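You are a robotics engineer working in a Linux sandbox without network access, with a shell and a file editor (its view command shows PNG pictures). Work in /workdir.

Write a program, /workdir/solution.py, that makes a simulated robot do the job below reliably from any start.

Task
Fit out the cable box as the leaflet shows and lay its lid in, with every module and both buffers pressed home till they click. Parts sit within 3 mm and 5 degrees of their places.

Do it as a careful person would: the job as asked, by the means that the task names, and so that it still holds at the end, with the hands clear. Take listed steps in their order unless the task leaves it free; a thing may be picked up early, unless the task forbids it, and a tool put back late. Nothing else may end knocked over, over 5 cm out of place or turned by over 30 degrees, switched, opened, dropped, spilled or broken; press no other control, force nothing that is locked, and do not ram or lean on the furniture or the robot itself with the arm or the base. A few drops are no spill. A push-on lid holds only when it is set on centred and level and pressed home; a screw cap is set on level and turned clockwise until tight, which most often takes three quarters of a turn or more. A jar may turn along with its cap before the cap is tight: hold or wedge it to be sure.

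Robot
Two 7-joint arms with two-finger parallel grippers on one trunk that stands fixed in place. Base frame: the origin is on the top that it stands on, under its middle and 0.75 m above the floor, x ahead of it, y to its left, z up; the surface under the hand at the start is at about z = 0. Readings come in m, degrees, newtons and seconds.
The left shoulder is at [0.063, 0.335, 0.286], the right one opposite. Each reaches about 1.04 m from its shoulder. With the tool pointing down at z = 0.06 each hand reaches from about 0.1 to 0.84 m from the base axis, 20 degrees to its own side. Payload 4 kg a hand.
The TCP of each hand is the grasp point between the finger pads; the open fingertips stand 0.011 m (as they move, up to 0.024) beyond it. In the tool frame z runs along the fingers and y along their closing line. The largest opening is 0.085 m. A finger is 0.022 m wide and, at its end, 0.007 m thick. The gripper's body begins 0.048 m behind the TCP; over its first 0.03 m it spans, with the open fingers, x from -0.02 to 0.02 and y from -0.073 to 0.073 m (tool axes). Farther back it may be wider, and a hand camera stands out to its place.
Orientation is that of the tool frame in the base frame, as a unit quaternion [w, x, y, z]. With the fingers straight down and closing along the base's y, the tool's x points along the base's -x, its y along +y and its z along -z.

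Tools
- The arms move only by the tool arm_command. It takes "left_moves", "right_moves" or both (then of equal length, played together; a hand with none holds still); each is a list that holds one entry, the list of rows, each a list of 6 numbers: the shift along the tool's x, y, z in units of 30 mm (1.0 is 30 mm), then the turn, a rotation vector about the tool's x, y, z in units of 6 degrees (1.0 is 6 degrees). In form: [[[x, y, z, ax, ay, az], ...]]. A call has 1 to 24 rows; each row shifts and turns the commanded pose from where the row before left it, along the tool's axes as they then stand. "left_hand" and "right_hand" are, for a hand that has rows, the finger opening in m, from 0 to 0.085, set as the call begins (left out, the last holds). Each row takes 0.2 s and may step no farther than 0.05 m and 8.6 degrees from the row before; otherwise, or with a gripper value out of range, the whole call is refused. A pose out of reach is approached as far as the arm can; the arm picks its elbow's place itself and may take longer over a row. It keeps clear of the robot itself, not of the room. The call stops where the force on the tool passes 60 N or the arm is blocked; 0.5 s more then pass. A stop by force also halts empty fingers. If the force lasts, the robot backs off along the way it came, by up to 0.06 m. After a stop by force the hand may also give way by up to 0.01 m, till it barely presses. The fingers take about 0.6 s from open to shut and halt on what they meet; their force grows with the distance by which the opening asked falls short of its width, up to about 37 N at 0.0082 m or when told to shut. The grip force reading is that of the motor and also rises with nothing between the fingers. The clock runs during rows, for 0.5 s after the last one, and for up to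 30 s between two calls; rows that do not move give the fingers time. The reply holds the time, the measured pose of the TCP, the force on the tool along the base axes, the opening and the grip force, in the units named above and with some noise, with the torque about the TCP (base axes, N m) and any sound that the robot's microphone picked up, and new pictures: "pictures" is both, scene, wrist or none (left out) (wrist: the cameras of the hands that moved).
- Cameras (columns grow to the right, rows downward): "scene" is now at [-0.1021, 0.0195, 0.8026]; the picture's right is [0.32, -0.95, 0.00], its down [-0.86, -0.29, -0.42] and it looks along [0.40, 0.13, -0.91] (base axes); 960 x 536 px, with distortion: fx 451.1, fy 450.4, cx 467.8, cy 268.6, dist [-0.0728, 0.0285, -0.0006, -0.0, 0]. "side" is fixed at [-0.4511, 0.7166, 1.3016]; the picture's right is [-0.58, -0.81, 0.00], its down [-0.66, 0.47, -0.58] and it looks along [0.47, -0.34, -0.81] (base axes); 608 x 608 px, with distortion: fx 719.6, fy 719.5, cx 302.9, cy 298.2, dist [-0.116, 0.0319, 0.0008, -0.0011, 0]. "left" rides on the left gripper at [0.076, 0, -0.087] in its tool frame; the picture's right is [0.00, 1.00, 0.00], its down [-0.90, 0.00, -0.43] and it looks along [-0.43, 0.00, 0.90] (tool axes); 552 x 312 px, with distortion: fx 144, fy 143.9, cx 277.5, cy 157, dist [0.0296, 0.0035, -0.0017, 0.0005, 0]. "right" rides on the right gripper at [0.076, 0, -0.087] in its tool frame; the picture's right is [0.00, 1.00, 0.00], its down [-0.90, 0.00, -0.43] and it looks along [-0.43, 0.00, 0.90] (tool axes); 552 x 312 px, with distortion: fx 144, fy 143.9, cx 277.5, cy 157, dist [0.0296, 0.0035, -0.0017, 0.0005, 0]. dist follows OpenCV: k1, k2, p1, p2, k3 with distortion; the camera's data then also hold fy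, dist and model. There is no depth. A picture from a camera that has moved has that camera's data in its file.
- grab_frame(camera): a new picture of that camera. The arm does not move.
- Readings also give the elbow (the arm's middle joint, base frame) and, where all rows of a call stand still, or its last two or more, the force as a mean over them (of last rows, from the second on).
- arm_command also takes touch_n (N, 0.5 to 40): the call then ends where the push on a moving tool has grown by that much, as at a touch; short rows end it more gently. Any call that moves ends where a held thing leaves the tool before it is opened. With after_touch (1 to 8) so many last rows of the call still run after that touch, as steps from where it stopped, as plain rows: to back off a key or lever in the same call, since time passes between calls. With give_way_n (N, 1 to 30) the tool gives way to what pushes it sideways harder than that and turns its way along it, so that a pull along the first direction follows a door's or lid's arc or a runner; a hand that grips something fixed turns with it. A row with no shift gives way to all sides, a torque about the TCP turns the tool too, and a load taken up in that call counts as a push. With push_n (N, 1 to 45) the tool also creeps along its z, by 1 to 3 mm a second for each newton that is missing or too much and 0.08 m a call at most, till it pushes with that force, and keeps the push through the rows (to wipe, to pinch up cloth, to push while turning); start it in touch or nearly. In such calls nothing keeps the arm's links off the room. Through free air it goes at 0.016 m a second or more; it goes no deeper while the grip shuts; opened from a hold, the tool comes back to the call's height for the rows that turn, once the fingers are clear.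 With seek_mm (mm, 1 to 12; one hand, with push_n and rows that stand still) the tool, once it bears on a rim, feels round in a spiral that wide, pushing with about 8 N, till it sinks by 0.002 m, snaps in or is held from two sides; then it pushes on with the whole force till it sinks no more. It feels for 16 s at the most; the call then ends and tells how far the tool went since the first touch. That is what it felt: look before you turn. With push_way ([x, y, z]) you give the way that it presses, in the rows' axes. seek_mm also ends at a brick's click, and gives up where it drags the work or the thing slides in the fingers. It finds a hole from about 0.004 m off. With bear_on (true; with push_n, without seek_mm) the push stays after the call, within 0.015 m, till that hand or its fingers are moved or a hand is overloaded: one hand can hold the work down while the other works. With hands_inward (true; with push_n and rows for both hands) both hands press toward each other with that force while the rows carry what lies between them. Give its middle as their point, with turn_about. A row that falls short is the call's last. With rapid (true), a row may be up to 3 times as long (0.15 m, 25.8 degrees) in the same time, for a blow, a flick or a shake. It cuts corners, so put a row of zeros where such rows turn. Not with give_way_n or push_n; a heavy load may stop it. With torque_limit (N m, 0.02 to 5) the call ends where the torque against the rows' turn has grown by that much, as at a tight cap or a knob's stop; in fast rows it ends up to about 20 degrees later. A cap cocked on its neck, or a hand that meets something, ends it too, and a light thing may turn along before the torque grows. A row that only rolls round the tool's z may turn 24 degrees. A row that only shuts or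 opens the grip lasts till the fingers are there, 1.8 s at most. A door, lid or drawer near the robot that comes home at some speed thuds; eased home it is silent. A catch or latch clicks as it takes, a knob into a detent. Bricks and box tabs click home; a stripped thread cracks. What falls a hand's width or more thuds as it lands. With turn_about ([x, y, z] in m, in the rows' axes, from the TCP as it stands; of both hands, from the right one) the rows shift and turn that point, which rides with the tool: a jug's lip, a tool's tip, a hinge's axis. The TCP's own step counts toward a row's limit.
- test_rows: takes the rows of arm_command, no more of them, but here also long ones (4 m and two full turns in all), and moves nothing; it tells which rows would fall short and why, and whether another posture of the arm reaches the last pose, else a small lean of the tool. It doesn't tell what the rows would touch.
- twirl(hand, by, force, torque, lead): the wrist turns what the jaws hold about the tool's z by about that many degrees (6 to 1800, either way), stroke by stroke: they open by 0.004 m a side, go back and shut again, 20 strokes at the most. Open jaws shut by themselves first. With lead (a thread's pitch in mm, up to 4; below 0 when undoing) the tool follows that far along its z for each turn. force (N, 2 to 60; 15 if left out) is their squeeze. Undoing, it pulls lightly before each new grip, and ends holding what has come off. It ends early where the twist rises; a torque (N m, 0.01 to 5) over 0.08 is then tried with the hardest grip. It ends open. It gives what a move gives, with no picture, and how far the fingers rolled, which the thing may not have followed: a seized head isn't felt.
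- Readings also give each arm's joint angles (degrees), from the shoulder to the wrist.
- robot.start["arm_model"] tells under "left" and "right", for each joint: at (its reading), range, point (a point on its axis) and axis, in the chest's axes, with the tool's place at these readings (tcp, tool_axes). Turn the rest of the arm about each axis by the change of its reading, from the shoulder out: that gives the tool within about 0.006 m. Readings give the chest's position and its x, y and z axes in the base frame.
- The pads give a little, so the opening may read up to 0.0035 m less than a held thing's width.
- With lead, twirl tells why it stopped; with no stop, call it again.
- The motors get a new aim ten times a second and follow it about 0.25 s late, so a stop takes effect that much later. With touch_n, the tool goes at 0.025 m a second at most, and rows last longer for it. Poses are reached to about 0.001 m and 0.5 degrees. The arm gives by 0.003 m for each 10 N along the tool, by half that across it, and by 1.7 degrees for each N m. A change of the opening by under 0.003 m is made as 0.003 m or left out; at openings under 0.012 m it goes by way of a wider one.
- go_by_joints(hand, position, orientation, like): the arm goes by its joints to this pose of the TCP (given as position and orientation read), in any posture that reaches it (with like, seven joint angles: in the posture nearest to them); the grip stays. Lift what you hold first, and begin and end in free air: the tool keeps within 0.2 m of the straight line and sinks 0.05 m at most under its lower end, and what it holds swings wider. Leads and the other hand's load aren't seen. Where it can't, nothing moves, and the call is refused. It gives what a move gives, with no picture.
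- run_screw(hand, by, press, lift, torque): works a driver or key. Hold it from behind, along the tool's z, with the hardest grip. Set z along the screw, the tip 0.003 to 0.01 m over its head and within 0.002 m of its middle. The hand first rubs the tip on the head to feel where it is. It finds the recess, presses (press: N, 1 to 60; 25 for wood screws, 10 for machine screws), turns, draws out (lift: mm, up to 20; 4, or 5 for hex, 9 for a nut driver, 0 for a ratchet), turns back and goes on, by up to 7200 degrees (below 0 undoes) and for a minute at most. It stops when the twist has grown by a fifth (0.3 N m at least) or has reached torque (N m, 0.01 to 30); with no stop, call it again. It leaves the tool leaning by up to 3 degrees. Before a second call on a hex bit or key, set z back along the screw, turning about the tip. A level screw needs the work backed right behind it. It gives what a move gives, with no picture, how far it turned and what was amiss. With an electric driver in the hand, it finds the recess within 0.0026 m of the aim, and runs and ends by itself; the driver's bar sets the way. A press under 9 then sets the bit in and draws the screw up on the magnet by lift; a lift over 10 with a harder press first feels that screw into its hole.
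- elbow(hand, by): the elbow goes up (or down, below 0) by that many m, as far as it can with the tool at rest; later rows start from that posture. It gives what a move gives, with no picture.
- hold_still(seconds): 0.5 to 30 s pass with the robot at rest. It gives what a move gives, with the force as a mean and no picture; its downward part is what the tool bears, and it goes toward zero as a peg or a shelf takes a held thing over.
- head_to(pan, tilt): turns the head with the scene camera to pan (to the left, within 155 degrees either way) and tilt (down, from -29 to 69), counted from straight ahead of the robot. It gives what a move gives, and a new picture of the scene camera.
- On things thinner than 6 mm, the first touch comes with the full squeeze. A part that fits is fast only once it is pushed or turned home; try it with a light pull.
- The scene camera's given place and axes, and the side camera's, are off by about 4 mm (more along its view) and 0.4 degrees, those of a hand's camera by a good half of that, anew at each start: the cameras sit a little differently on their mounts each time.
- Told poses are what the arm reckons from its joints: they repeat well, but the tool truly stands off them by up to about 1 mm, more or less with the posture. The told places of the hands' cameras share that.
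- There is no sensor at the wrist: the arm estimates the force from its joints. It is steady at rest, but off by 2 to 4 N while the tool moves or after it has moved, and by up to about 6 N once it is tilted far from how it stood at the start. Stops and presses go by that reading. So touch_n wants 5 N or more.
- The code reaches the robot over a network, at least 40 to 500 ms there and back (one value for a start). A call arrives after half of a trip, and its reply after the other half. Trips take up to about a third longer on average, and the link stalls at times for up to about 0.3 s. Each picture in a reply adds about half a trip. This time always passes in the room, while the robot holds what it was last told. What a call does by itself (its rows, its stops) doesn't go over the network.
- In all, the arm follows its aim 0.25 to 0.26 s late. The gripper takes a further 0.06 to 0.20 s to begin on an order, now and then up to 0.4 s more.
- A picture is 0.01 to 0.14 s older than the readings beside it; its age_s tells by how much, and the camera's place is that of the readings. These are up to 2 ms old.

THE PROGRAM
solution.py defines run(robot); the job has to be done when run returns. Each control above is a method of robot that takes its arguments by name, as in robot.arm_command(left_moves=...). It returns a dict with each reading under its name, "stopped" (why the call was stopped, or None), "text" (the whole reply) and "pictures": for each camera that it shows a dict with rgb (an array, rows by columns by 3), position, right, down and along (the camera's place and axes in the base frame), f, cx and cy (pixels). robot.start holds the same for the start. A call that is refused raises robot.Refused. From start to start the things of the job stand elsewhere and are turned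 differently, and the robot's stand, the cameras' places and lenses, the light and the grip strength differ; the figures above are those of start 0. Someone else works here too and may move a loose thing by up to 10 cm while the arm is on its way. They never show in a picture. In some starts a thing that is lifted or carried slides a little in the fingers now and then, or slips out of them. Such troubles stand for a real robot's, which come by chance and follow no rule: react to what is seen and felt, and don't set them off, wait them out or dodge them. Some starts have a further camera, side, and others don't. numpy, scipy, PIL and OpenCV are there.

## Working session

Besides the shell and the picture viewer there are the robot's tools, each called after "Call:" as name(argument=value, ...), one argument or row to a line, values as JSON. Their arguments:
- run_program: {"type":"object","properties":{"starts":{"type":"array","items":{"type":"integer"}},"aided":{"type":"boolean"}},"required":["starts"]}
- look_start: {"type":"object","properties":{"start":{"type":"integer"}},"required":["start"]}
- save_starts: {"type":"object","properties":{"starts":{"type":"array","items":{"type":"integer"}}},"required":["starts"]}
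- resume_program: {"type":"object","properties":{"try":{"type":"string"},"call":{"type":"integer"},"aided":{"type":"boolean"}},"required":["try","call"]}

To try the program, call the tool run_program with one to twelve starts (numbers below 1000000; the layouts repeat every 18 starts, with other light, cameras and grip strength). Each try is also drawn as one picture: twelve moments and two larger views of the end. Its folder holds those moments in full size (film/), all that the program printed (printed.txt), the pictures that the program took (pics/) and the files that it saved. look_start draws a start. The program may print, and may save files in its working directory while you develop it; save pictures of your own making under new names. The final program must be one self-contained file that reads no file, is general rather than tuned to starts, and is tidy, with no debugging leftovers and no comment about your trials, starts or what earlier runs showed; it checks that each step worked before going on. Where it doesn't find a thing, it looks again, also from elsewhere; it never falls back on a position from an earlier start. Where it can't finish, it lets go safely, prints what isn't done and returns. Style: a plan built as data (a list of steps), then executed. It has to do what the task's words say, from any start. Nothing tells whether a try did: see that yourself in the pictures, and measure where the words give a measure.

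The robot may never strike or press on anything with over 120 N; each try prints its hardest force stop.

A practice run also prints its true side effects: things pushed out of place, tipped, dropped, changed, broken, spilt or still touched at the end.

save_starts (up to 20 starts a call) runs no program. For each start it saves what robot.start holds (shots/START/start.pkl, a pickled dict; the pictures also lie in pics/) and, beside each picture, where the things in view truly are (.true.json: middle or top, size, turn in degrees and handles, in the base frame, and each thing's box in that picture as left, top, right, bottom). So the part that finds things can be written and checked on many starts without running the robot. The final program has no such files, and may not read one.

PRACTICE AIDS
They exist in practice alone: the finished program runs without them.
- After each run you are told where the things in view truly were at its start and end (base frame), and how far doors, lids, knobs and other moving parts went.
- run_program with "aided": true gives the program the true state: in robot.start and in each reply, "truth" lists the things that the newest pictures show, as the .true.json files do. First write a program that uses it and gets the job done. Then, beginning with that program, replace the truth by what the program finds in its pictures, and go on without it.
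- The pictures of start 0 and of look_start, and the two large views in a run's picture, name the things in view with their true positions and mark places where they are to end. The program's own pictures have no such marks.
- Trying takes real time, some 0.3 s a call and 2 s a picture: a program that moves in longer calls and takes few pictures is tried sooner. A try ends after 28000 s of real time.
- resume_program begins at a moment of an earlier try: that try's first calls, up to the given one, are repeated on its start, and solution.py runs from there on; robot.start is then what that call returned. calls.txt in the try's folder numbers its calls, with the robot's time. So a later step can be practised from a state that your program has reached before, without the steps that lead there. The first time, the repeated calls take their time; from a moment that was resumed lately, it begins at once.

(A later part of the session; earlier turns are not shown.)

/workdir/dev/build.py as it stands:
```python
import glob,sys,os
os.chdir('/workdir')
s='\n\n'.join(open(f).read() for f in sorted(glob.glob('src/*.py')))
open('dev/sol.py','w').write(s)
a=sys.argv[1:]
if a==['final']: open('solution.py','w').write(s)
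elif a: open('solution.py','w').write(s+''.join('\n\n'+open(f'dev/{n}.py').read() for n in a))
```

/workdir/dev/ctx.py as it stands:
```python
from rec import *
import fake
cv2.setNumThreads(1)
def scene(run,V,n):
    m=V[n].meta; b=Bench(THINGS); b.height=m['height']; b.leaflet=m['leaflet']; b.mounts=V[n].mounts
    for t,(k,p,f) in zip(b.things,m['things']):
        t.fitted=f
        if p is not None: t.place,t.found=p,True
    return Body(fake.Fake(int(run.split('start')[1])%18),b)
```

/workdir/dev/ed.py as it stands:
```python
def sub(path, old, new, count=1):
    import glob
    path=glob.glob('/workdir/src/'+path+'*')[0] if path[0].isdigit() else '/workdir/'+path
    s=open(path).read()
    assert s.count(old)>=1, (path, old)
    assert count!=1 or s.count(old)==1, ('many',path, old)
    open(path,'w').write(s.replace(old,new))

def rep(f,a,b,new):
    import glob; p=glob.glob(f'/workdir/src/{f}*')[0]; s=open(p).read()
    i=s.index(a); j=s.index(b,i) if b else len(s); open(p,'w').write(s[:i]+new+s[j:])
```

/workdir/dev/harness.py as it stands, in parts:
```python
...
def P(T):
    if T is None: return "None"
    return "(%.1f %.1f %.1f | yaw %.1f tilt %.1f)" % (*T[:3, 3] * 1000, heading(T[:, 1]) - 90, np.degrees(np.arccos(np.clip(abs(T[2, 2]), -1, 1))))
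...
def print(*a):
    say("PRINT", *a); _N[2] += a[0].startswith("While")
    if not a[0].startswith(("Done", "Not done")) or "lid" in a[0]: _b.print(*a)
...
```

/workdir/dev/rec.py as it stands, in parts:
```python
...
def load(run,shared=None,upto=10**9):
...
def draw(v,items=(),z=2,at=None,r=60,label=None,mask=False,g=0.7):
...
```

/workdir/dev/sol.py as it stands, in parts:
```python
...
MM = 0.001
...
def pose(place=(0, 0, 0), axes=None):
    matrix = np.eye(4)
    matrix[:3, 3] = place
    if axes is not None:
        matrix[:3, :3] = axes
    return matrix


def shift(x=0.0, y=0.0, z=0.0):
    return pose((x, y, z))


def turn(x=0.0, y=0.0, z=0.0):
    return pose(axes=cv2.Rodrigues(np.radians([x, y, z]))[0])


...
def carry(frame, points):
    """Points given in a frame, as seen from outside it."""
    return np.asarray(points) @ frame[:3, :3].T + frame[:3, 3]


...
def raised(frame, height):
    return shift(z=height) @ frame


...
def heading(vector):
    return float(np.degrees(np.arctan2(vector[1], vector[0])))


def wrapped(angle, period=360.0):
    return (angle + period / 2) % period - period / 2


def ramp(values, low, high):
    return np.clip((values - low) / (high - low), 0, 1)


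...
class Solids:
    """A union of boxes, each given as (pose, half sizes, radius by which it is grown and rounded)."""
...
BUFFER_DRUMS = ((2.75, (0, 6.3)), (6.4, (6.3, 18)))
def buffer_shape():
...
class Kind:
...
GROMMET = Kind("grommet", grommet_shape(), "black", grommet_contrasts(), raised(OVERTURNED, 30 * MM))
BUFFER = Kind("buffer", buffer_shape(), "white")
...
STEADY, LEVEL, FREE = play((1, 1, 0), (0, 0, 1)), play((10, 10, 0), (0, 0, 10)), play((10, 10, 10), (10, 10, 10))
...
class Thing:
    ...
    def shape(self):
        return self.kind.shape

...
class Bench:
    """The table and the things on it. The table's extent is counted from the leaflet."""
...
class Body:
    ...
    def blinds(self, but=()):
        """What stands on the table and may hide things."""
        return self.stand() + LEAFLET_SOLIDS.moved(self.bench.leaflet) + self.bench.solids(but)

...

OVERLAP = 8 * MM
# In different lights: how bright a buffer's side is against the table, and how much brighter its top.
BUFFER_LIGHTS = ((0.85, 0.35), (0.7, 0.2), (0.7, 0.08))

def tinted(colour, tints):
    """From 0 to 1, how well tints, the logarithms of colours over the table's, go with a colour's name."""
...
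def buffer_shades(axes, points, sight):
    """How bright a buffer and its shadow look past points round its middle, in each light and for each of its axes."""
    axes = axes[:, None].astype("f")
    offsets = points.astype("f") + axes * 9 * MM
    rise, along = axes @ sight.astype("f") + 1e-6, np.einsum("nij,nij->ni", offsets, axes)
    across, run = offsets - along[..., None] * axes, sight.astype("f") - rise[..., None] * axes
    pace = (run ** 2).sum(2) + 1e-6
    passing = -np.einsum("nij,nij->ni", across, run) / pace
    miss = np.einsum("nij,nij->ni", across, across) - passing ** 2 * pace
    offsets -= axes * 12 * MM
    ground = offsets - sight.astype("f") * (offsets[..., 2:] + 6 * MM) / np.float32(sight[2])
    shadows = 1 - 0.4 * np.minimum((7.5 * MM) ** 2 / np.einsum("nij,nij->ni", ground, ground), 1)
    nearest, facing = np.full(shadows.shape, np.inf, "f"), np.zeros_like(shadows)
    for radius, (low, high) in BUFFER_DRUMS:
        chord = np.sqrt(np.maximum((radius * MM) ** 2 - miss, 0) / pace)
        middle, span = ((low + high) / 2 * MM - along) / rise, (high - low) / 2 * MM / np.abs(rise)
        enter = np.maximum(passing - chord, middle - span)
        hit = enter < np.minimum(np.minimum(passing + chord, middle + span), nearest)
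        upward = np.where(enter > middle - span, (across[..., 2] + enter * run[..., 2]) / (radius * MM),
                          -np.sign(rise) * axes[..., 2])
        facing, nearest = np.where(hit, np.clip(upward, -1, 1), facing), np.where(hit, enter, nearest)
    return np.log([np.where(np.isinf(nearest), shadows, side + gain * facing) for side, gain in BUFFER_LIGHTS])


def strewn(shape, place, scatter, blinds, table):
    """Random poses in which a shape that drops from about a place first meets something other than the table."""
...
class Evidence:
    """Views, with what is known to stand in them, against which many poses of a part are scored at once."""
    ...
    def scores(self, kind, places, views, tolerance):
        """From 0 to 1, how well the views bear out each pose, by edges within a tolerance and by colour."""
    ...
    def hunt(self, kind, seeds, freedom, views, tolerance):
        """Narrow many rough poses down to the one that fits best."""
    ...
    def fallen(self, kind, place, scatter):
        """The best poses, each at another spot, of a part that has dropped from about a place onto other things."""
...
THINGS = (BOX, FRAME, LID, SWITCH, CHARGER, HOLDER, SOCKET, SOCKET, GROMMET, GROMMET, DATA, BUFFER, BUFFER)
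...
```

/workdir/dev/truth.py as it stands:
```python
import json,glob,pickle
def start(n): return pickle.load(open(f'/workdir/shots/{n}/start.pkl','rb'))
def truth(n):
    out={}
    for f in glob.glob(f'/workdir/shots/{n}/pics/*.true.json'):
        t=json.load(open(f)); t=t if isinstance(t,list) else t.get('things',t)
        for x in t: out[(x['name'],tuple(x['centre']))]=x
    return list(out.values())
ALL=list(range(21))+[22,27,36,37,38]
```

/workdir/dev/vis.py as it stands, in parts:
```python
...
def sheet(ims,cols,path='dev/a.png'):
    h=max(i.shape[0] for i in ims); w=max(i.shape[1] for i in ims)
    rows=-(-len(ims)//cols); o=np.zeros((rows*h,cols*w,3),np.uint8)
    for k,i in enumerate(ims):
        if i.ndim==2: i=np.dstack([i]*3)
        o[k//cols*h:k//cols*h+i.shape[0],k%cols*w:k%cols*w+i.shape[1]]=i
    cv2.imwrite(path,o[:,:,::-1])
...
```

View /workdir/dev/a.png

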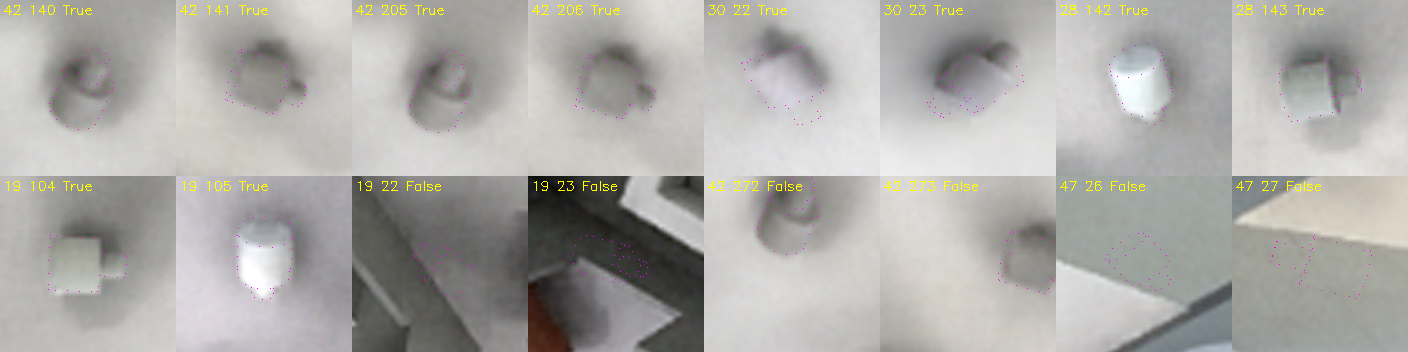

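```bash
cd /workdir/dev; python - <<'E'
from ed import sub, rep
sub('62','''    nearest, facing = np.full(shadows.shape, np.inf, "f"), np.zeros_like(shadows)
    for radius, (low, high) in BUFFER_DRUMS:''','''    nearest, shades = np.full(shadows.shape, np.inf, "f"), shadows
    for (radius, (low, high)), light in zip(BUFFER_DRUMS, (STEM, 1)):''')
sub('62','''        facing, nearest = np.where(hit, np.clip(upward, -1, 1), facing), np.where(hit, enter, nearest)
    return np.log([np.where(np.isinf(nearest), shadows, side + gain * facing) for side, gain in BUFFER_LIGHTS])
''','''        shades = np.where(hit, [light * (side + gain * np.clip(upward, -1, 1)) for side, gain in BUFFER_LIGHTS], shades)
        nearest = np.where(hit, enter, nearest)
    return np.log(shades)
''')
sub('62','OVERLAP = 8 * MM\n','OVERLAP = 8 * MM\nSTEM = 0.9\n')
E
python build.py; cat > t_b3.py <<'E'
from ctx import *
from truth import *
import sol,sys,time
D=[d for d in pickle.load(open('bench2.pkl','rb')) if d[2] and len(d[5])==2]
for L in eval(sys.argv[1]):
    sol.STEM=L; o=[]; S=[]; E=[]
    for run,n,good,sc,place,vs,h,leaf,bl in D:
        mid=carry(place,BUFFER.shape.middle); T=[x for x in truth(int(run)%18) if x['name']=='lid buffer' and np.linalg.norm(np.array(x['centre'][:2])-mid[:2])<.01]
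        b=Bench(THINGS); b.height,b.leaflet=h,leaf; ev=Evidence(b,vs,Solids(bl)); yaw=T[0]['yaw'] if T else heading(place[:3,2])
        if not ev.views: continue
        gs=[ev.hunt(BUFFER,[pose((*mid[:2],h))@turn(z=yaw+f+a)@shift(x*.002,y*.002)@BUFFER.shape.rests[0] for x in range(-4,5) for y in (-1,0,1) for a in (-10,0,10)],LEVEL,ev.views,.0017) for f in (0,180)]
        o.append(round((gs[0].score-gs[1].score)*100)); S.append(gs[0].score)
        if T: E.append(abs(wrapped(heading(gs[0].place[:3,2])-yaw)))
    print(L,len(o),*sorted(o)[:14],'mean score %.3f min %.2f yawerr %.1f %.1f'%(np.mean(S),min(S),np.mean(E),max(E)),flush=True)
E
(OMP_NUM_THREADS=1 python t_b3.py "[1,.9]" >/tmp/p1 2>&1 & OMP_NUM_THREADS=1 python t_b3.py "[.95,.85]" >/tmp/p2 2>&1; wait); cat /tmp/p1 /tmp/p2 | cut -c1-300
```

```text
1 80 -1 8 8 8 10 11 12 12 12 13 13 13 13 13 mean score 0.678 min 0.49 yawerr 3.0 24.5
0.9 80 4 5 6 6 7 7 7 8 8 9 10 11 11 12 mean score 0.651 min 0.47 yawerr 3.4 20.5
0.95 80 5 7 7 9 9 9 9 10 11 11 11 12 12 12 mean score 0.670 min 0.49 yawerr 3.5 25.6
0.85 80 0 1 2 3 3 3 3 3 4 4 5 6 6 7 mean score 0.622 min 0.39 yawerr 4.0 25.8
```

```bash
cd /workdir/dev; python - <<'E'
from ed import sub, rep
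sub('62','STEM = 0.9\n','')
sub('62','(STEM, 1)','(0.95, 1)')
sub('62','''    return plain * (ramp(green, -0.4, -0.85) if colour == "black" else ramp(green, -0.95, -0.6))''',
'''    return plain * ramp(green, *{"black": (-0.4, -0.85), "pale": (-1.6, -1.2), "white": (-0.95, -0.6)}[colour])''')
sub('25','Kind("buffer", buffer_shape(), "white")','Kind("buffer", buffer_shape(), "pale")')
sub('62','''            if kind.colour != "white":
                return tinted(kind.colour, tints)
            grey = tints.mean(2)
            if kind is BUFFER:
                return ramp(np.maximum(ndimage.white_tophat(grey, 7), ndimage.black_tophat(grey, 7)), 0.03, 0.2)
            return ramp(ndimage.morphological_gradient(grey, 5), 0.08, 0.35)
''','''            grey = tints.mean(2)
            if kind.colour == "pale":
                return ramp(np.maximum(ndimage.white_tophat(grey, 7), ndimage.black_tophat(grey, 7)), 0.03, 0.2)
            if kind.colour == "white":
                return ramp(ndimage.morphological_gradient(grey, 5), 0.08, 0.35)
            return tinted(kind.colour, tints)
''')
sub('62','''random.normal(middle, scatter, (count, 3)) - seeds''','''random.normal(middle, scatter * random.choice((0.2, 1, 1), (count, 1))) - seeds''')
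sub('62','''    seeds[:, 2, 3] += lifts
''','''    lifts -= random.uniform(0, 0.6 * min(shape.radius, 0.03), count) * random.choice((0, 0, 1), count)
    seeds[:, 2, 3] += lifts
''')
E
python build.py; cat > t_g.py <<'E'
from ctx import *
import time
for run,a,z,kind,last,tr in (('023_start42',129,138,BUFFER,pose((.1708,-.1286,.0977)),(173,-129,4)),('023_start41',72,81,GROMMET,pose((.1898,-.0309,.117))@turn(z=-51),(188,-28,62))):
    V=load(run,upto=z+1); body=scene(run,V,z); b=body.bench
    ev=Evidence(b,V[a:z],body.blinds()); print(tr)
    for off in (0,.03):
        t0=time.time(); print([((carry(g.place,kind.shape.middle)*1e3).round().astype(int).tolist(),P(g.place)[-7:],round(float(g.score),2)) for g in ev.fallen(kind,shift(off,off)@last,.04)],round(time.time()-t0))
E
OMP_NUM_THREADS=1 python t_g.py 2>&1 | tr -d "()'" | cut -c1-300
```

```text
173, -129, 4
[[133, -111, 38], t 99.1, 0.0, [208, -157, 22], t 97.0, 0.28, [190, -141, 20], t 91.8, 0.27, [186, -168, -8], t 83.8, 0.19, [188, -136, 7],  105.3, 0.0] 10
[[115, -107, 43], t 93.1, 0.25, [124, -120, 39], t 93.1, 0.0, [218, -62, 57], t 48.2, 0.26, [203, -159, 36], t 79.3, 0.19, [204, -157, 20], t 75.8, 0.27] 5
188, -28, 62
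[[202, -33, 4],  166.2, 0.35, [206, -37, 35],  161.6, 0.32, [211, -34, 23],  155.8, 0.34, [210, -34, 24],  155.8, 0.34, [201, -34, 5],  165.8, 0.34] 4
[[206, -37, 35],  161.4, 0.32, [206, -37, 35],  161.3, 0.32, [204, -34, 31], t 10.2, 0.31, [206, -37, 34],  100.2, 0.31, [206, -33, 32], lt 7.2, 0.32] 4
```

```bash
cd /workdir/dev; cat > t_x.py <<'E'
from ctx import *
ims=[]
for run,a,z,kind,tr,Rs in (('023_start42',129,138,BUFFER,(173,-129,4),[turn()]),('023_start41',72,81,GROMMET,(188,-28,62),[turn(z=129)@turn(y=20),turn(z=129)@turn(y=-20)])):
    V=load(run,upto=z+1); body=scene(run,V,z); b=body.bench
    ev=Evidence(b,V[a:z],body.blinds()); vs=ev.nearest(np.array([*tr[:2],50])/1e3,4); print([v.number for v in vs])
    gs=[ev.hunt(kind,[pose(np.array(tr)/1e3)@R@pose(-kind.shape.middle)]*24,FREE,vs,.002) for R in Rs]
    print([((carry(g.place,kind.shape.middle)*1e3).round().astype(int).tolist(),P(g.place)[-7:],round(float(g.score),2),round(float(g.support),2),ev.scores(kind,g.place[None],vs,.0035).round(2)) for g in gs])
    g=max(gs,key=lambda g:g.support); ims+=[draw(v,[(kind.shape,g.place)],4,np.array(tr)/1e3,40) for v in vs]
    S=strewn(kind.shape,raised(g.place,.05),.04,ev.blinds,b.height); sc=np.concatenate([ev.scores(kind,s,vs,.0035) for s in np.array_split(S,20)]); print(len(S),np.sort(sc)[[-1,-10,-100,-1000]].round(2))
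    m=S[:,:3,:3]@kind.shape.middle+S[:,:3,3]; d=np.linalg.norm(m-np.array(tr)/1e3,axis=1); print((d<.005).sum(),sc[d<.005].max())
vis.sheet(ims,4,'a.png')
E
OMP_NUM_THREADS=1 python t_x.py 2>&1 | tr -d "()'" | cut -c1-300
```

```text
[129, 130, 131, 134]
[[173, -132, 4], t 15.8, 0.49, 0.7, array[0.29]]
51619 [0.44 0.39 0.32 0.21]
786 0.2535931739257937
[73, 72, 74, 76]
[[187, -27, 63], t 18.9, 0.56, 0.72, array[0.44], [187, -26, 58], t 21.0, 0.22, 0.31, array[0.15]]
46205 [0.49 0.4  0.32 0.23]
480 0.3686999482665239
```

View /workdir/dev/a.png

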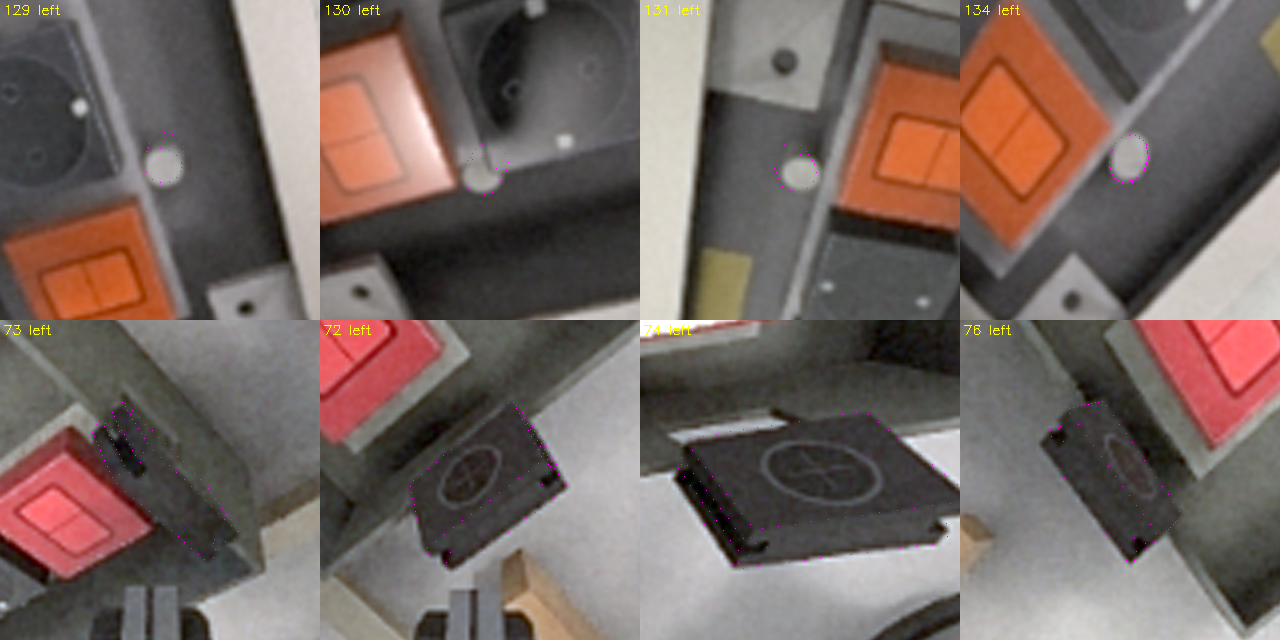

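```bash
cd /workdir && wc -l src/* && cat dev/harness.py
```

```text
   100 src/10_geometry.py
   107 src/20_solids.py
   218 src/25_shapes.py
   122 src/30_view.py
   129 src/35_fit.py
    62 src/40_chain.py
   109 src/45_planner.py
    50 src/50_leaflet.py
    98 src/52_bench.py
   206 src/55_arm.py
    84 src/60_survey.py
   259 src/62_search.py
   136 src/64_scout.py
   178 src/70_grasps.py
   271 src/75_work.py
    36 src/80_plan.py
  2165 total
import pickle as _pickle, time as _time, os as _os
_LOG = open("log.txt", "w"); _T0 = _time.process_time(); _N = [0, 0, 0]; _W0 = _time.time()
class _Cap(BaseException): pass
import builtins as _b
def say(*a): _b.print(*a, file=_LOG, flush=True)
def P(T):
    if T is None: return "None"
    return "(%.1f %.1f %.1f | yaw %.1f tilt %.1f)" % (*T[:3, 3] * 1000, heading(T[:, 1]) - 90, np.degrees(np.arccos(np.clip(abs(T[2, 2]), -1, 1))))
_call = Body.call
def _logged(self, control, **kw):
    if _time.time() - _W0 > 2700 or _N[2] > 4: _b.print("DEV CAP"); raise _Cap()
    hand = kw.get("hand") or ("left" if "left_moves" in kw else "right")
    short = {k: (len(v[0]) if k.endswith("moves") else np.round(v, 3 if k != "like" else 0).tolist() if not isinstance(v, str) else v) for k, v in kw.items() if k not in ("position", "orientation")}
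    try: r = _call(self, control, **kw)
    except Trouble as e:
        say("   c", control, short, "REFUSED", e); raise
    _N[0] += 1
    if r.get("truth"): self.truth = r["truth"]
    extra = [l for l in r["text"].split("\n") if l.startswith("heard")]
    if "left_position" in r:
        a = self.arms[HANDS.index(hand)]
        say("   c%d t%.0f cpu%.0f" % (_N[0], r["t"], _time.process_time() - _T0), control[:3], short, P(a.tool), "q", a.read("joint angles").round().astype(int).tolist(), "F", r[hand + "_ft_force"], "w%.1f" % (r[hand + "_grip_width"] * 1000), extra or "", (r["stopped"] or "")[:150], [l for l in r["text"].split("\n") if "sank" in l or "felt" in l or "spiral" in l] if "seek_mm" in kw else "")
    else: say("   c%d" % _N[0], control, short, r["text"][:200] if control == "test_rows" else "")
    return r
Body.call = _logged
_views = Body.views
def _kept(self, reply):
    vs = _views(self, reply)
    for v in vs:
        v.number = _N[1]; _N[1] += 1
        meta = dict(tools={a.name: a.tool for a in self.arms}, openings={a.name: a.opening for a in self.arms}, call=_N[0], height=self.bench.height, leaflet=self.bench.leaflet,
                    things=[(t.kind.name, t.place if t.found else None, t.fitted) for t in self.bench.things], truth=reply.get("truth"), holds={a.name: (a.held.kind.name, a.hold) for a in self.arms if a.held})
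        with open("views.pkl", "ab") as f: _pickle.dump(({**{k: x for k, x in v.__dict__.items()}, "mounts": dict(v.mounts), "robot": v.robot.parts}, meta), f)
        say("   view", v.number, v.camera)
    return vs
Body.views = _kept
_note = Scout.note
def _noted(self, thing, guess, good=True):
    say(" note", thing.kind.name, P(guess.place), "sup %.2f shown %.0f score %.2f" % (guess.support, guess.shown, guess.score), "ok" if good else "REJECTED")
    return _note(self, thing, guess, good)
Scout.note = _noted
_cal = Scout.calibrate
def _calibrated(self, lift=0.0):
    _cal(self, lift); say(" cal h %.1f" % (self.bench.height * 1000), {c: np.r_[m[:3, 3] * 1000, twist(pose(), m)].round(2).tolist() for c, m in self.bench.mounts.items() if c in HANDS})
Scout.calibrate = _calibrated
cv2.setNumThreads(1)
_next = next_move
def next_move(body, thing, seat, entry):
    t = _time.process_time(); take, give, place = _next(body, thing, seat, entry)
    say(" move", thing.kind.name, take.arm.name, "SEAT" if place is seat else "via " + P(place), "take %.1f %s op%.0f" % (take.cost, P(take.stroke[-1]), take.opening * 1e3), "give %.1f %s op%.0f" % (give.cost, P(give.stroke[-1]), give.opening * 1e3), "%.1fs" % (_time.process_time() - t))
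    return take, give, place
_misfit = misfit
def misfit(part, seat):
    m = _misfit(part, seat)
    if m[0] < .03: say(" misfit", part.kind.name, "aside %.1f high %.1f askew %.1f" % (m[0] * 1e3, m[1] * 1e3, m[2]))
    return m
_study = Scout.study_hold
def _studied(self, arm, views):
    _study(self, arm, views); n = inverse(arm.grasp.tool); m = arm.held.shape.middle
    say(" hold", ((carry(arm.hold, m) - carry(n, m)) * 1e3).round(1), (n[:3, :3] @ twist(n, arm.hold)).round(1))
Scout.study_hold = _studied
_enter = Fitter.enter
def _entered(self, arm, way, step):
    r = _enter(self, arm, way, step); say(" entered", r, (within(self.seat(step), arm.held.place[:3, 3]) * 1e3).round(1)); return r
Fitter.enter = _entered
_prepare = Fitter.prepare
def _prepared(self):
    _prepare(self); b = self.bench
    _pickle.dump(([(x.kind.name, x.place if x.found else None) for x in b.things], dict(b.mounts), b.height, b.leaflet), open('stock.pkl', 'wb'))
Fitter.prepare = _prepared
_FULL = list(PLAN)
_carry = Fitter.carry_out
def _carried(self, step):
    b = self.bench; say("STEP", step.words, "call", _N[0])
    _pickle.dump(([(x.place, x.found, x.fitted) for x in b.things], dict(b.mounts), b.height, b.leaflet, _N[0]), open('state%d.pkl' % _FULL.index(step), 'wb'))
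    _carry(self, step)
Fitter.carry_out = _carried
import builtins as _b
def print(*a):
    say("PRINT", *a); _N[2] += a[0].startswith("While")
    if not a[0].startswith(("Done", "Not done")) or "lid" in a[0]: _b.print(*a)
_run = run
def run(robot):
    try: _run(robot)
    except _Cap: pass
```

```bash
cd /workdir && cat src/80_plan.py && cat dev/build.py && cat dev/lg.sh
```

```text
# ---------------------------------------------------------------- the plan, as the leaflet has it

THINGS = (BOX, FRAME, LID, SWITCH, CHARGER, HOLDER, SOCKET, SOCKET, GROMMET, GROMMET, DATA, BUFFER, BUFFER)

PLAN = [
    Step("click the switch into bay 1", SWITCH, shift(-0.110, 0.012, 0.008), 16 * MM, 13 * MM, clicks=True),
    Step("click a socket into bay 2", SOCKET, shift(-0.055, 0.012, 0.008), 16 * MM, 13 * MM, clicks=True),
    Step("click a socket into bay 3", SOCKET, shift(0.0, 0.012, 0.008), 16 * MM, 13 * MM, clicks=True),
    Step("click the charger into bay 4", CHARGER, shift(0.055, 0.012, 0.008), 16 * MM, 13 * MM, clicks=True),
    Step("click the data module into bay 5", DATA, shift(0.110, 0.012, 0.008), 16 * MM, 13 * MM, clicks=True),
    Step("slide a grommet into the left notch", GROMMET, shift(-0.1585, 0.0, 0.028), 30 * MM, 9 * MM),
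    Step("slide a grommet into the right notch", GROMMET, shift(0.1585, 0.0, 0.028), 30 * MM, 9 * MM),
    Step("set the frame on the box", FRAME, shift(0.0, 0.0, 0.043), 15 * MM, 6 * MM),
    Step("click a buffer into the left hole", BUFFER, shift(-0.130, -0.035, 0.043), 5.7 * MM, 3.5 * MM, clicks=True, ledge=5.5 * MM),
    Step("click a buffer into the right hole", BUFFER, shift(0.130, -0.035, 0.043), 5.7 * MM, 3.5 * MM, clicks=True, ledge=5.5 * MM),
    Step("lay the lid into the frame", LID, shift(0.0, 0.010, 0.061), 4 * MM, 3.2 * MM),
]


def run(robot):
    fitter = Fitter(Body(robot, Bench(THINGS)))
    steps = list(PLAN)
    try:
        fitter.prepare()
        fitter.make_room(steps)
        while steps:
            fitter.carry_out(steps[0])
            print(f"Done: {steps.pop(0).words}.")
    except Trouble as trouble:
        print(f"Stopped: {trouble}.")
        for step in steps:
            print(f"Not done: {step.words}.")
    fitter.let_go()
    for arm in fitter.body.arms:
        with suppress(Trouble):
            arm.park()
import glob,sys,os
os.chdir('/workdir')
s='\n\n'.join(open(f).read() for f in sorted(glob.glob('src/*.py')))
open('dev/sol.py','w').write(s)
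a=sys.argv[1:]
if a==['final']: open('solution.py','w').write(s)
elif a: open('solution.py','w').write(s+''.join('\n\n'+open(f'dev/{n}.py').read() for n in a))
#!/bin/bash
# lg.sh run from to  : compact log lines
sed -n "$2,$3p" /workdir/runs/$1/log.txt | sed -e "s/'//g" -e 's/ q \[[^]]*\]//' -e 's/stopped in row \([0-9]*\).*changed by.*/TOUCH r\1/' -e 's/\(left\|right\)_moves: /n/' -e 's/ cpu[0-9]*//' -e 's/, like: \[[^]]*\]//' -e 's/| yaw //g' -e 's/ tilt / /g' -e 's/^ *//' -e 's/ *$//' | grep -v "test_rows.*every row" | awk '/^view/{printf " v%s", $2; next} {printf "\n%s", $0}' | cut -c1-${4:-170}; echo
```

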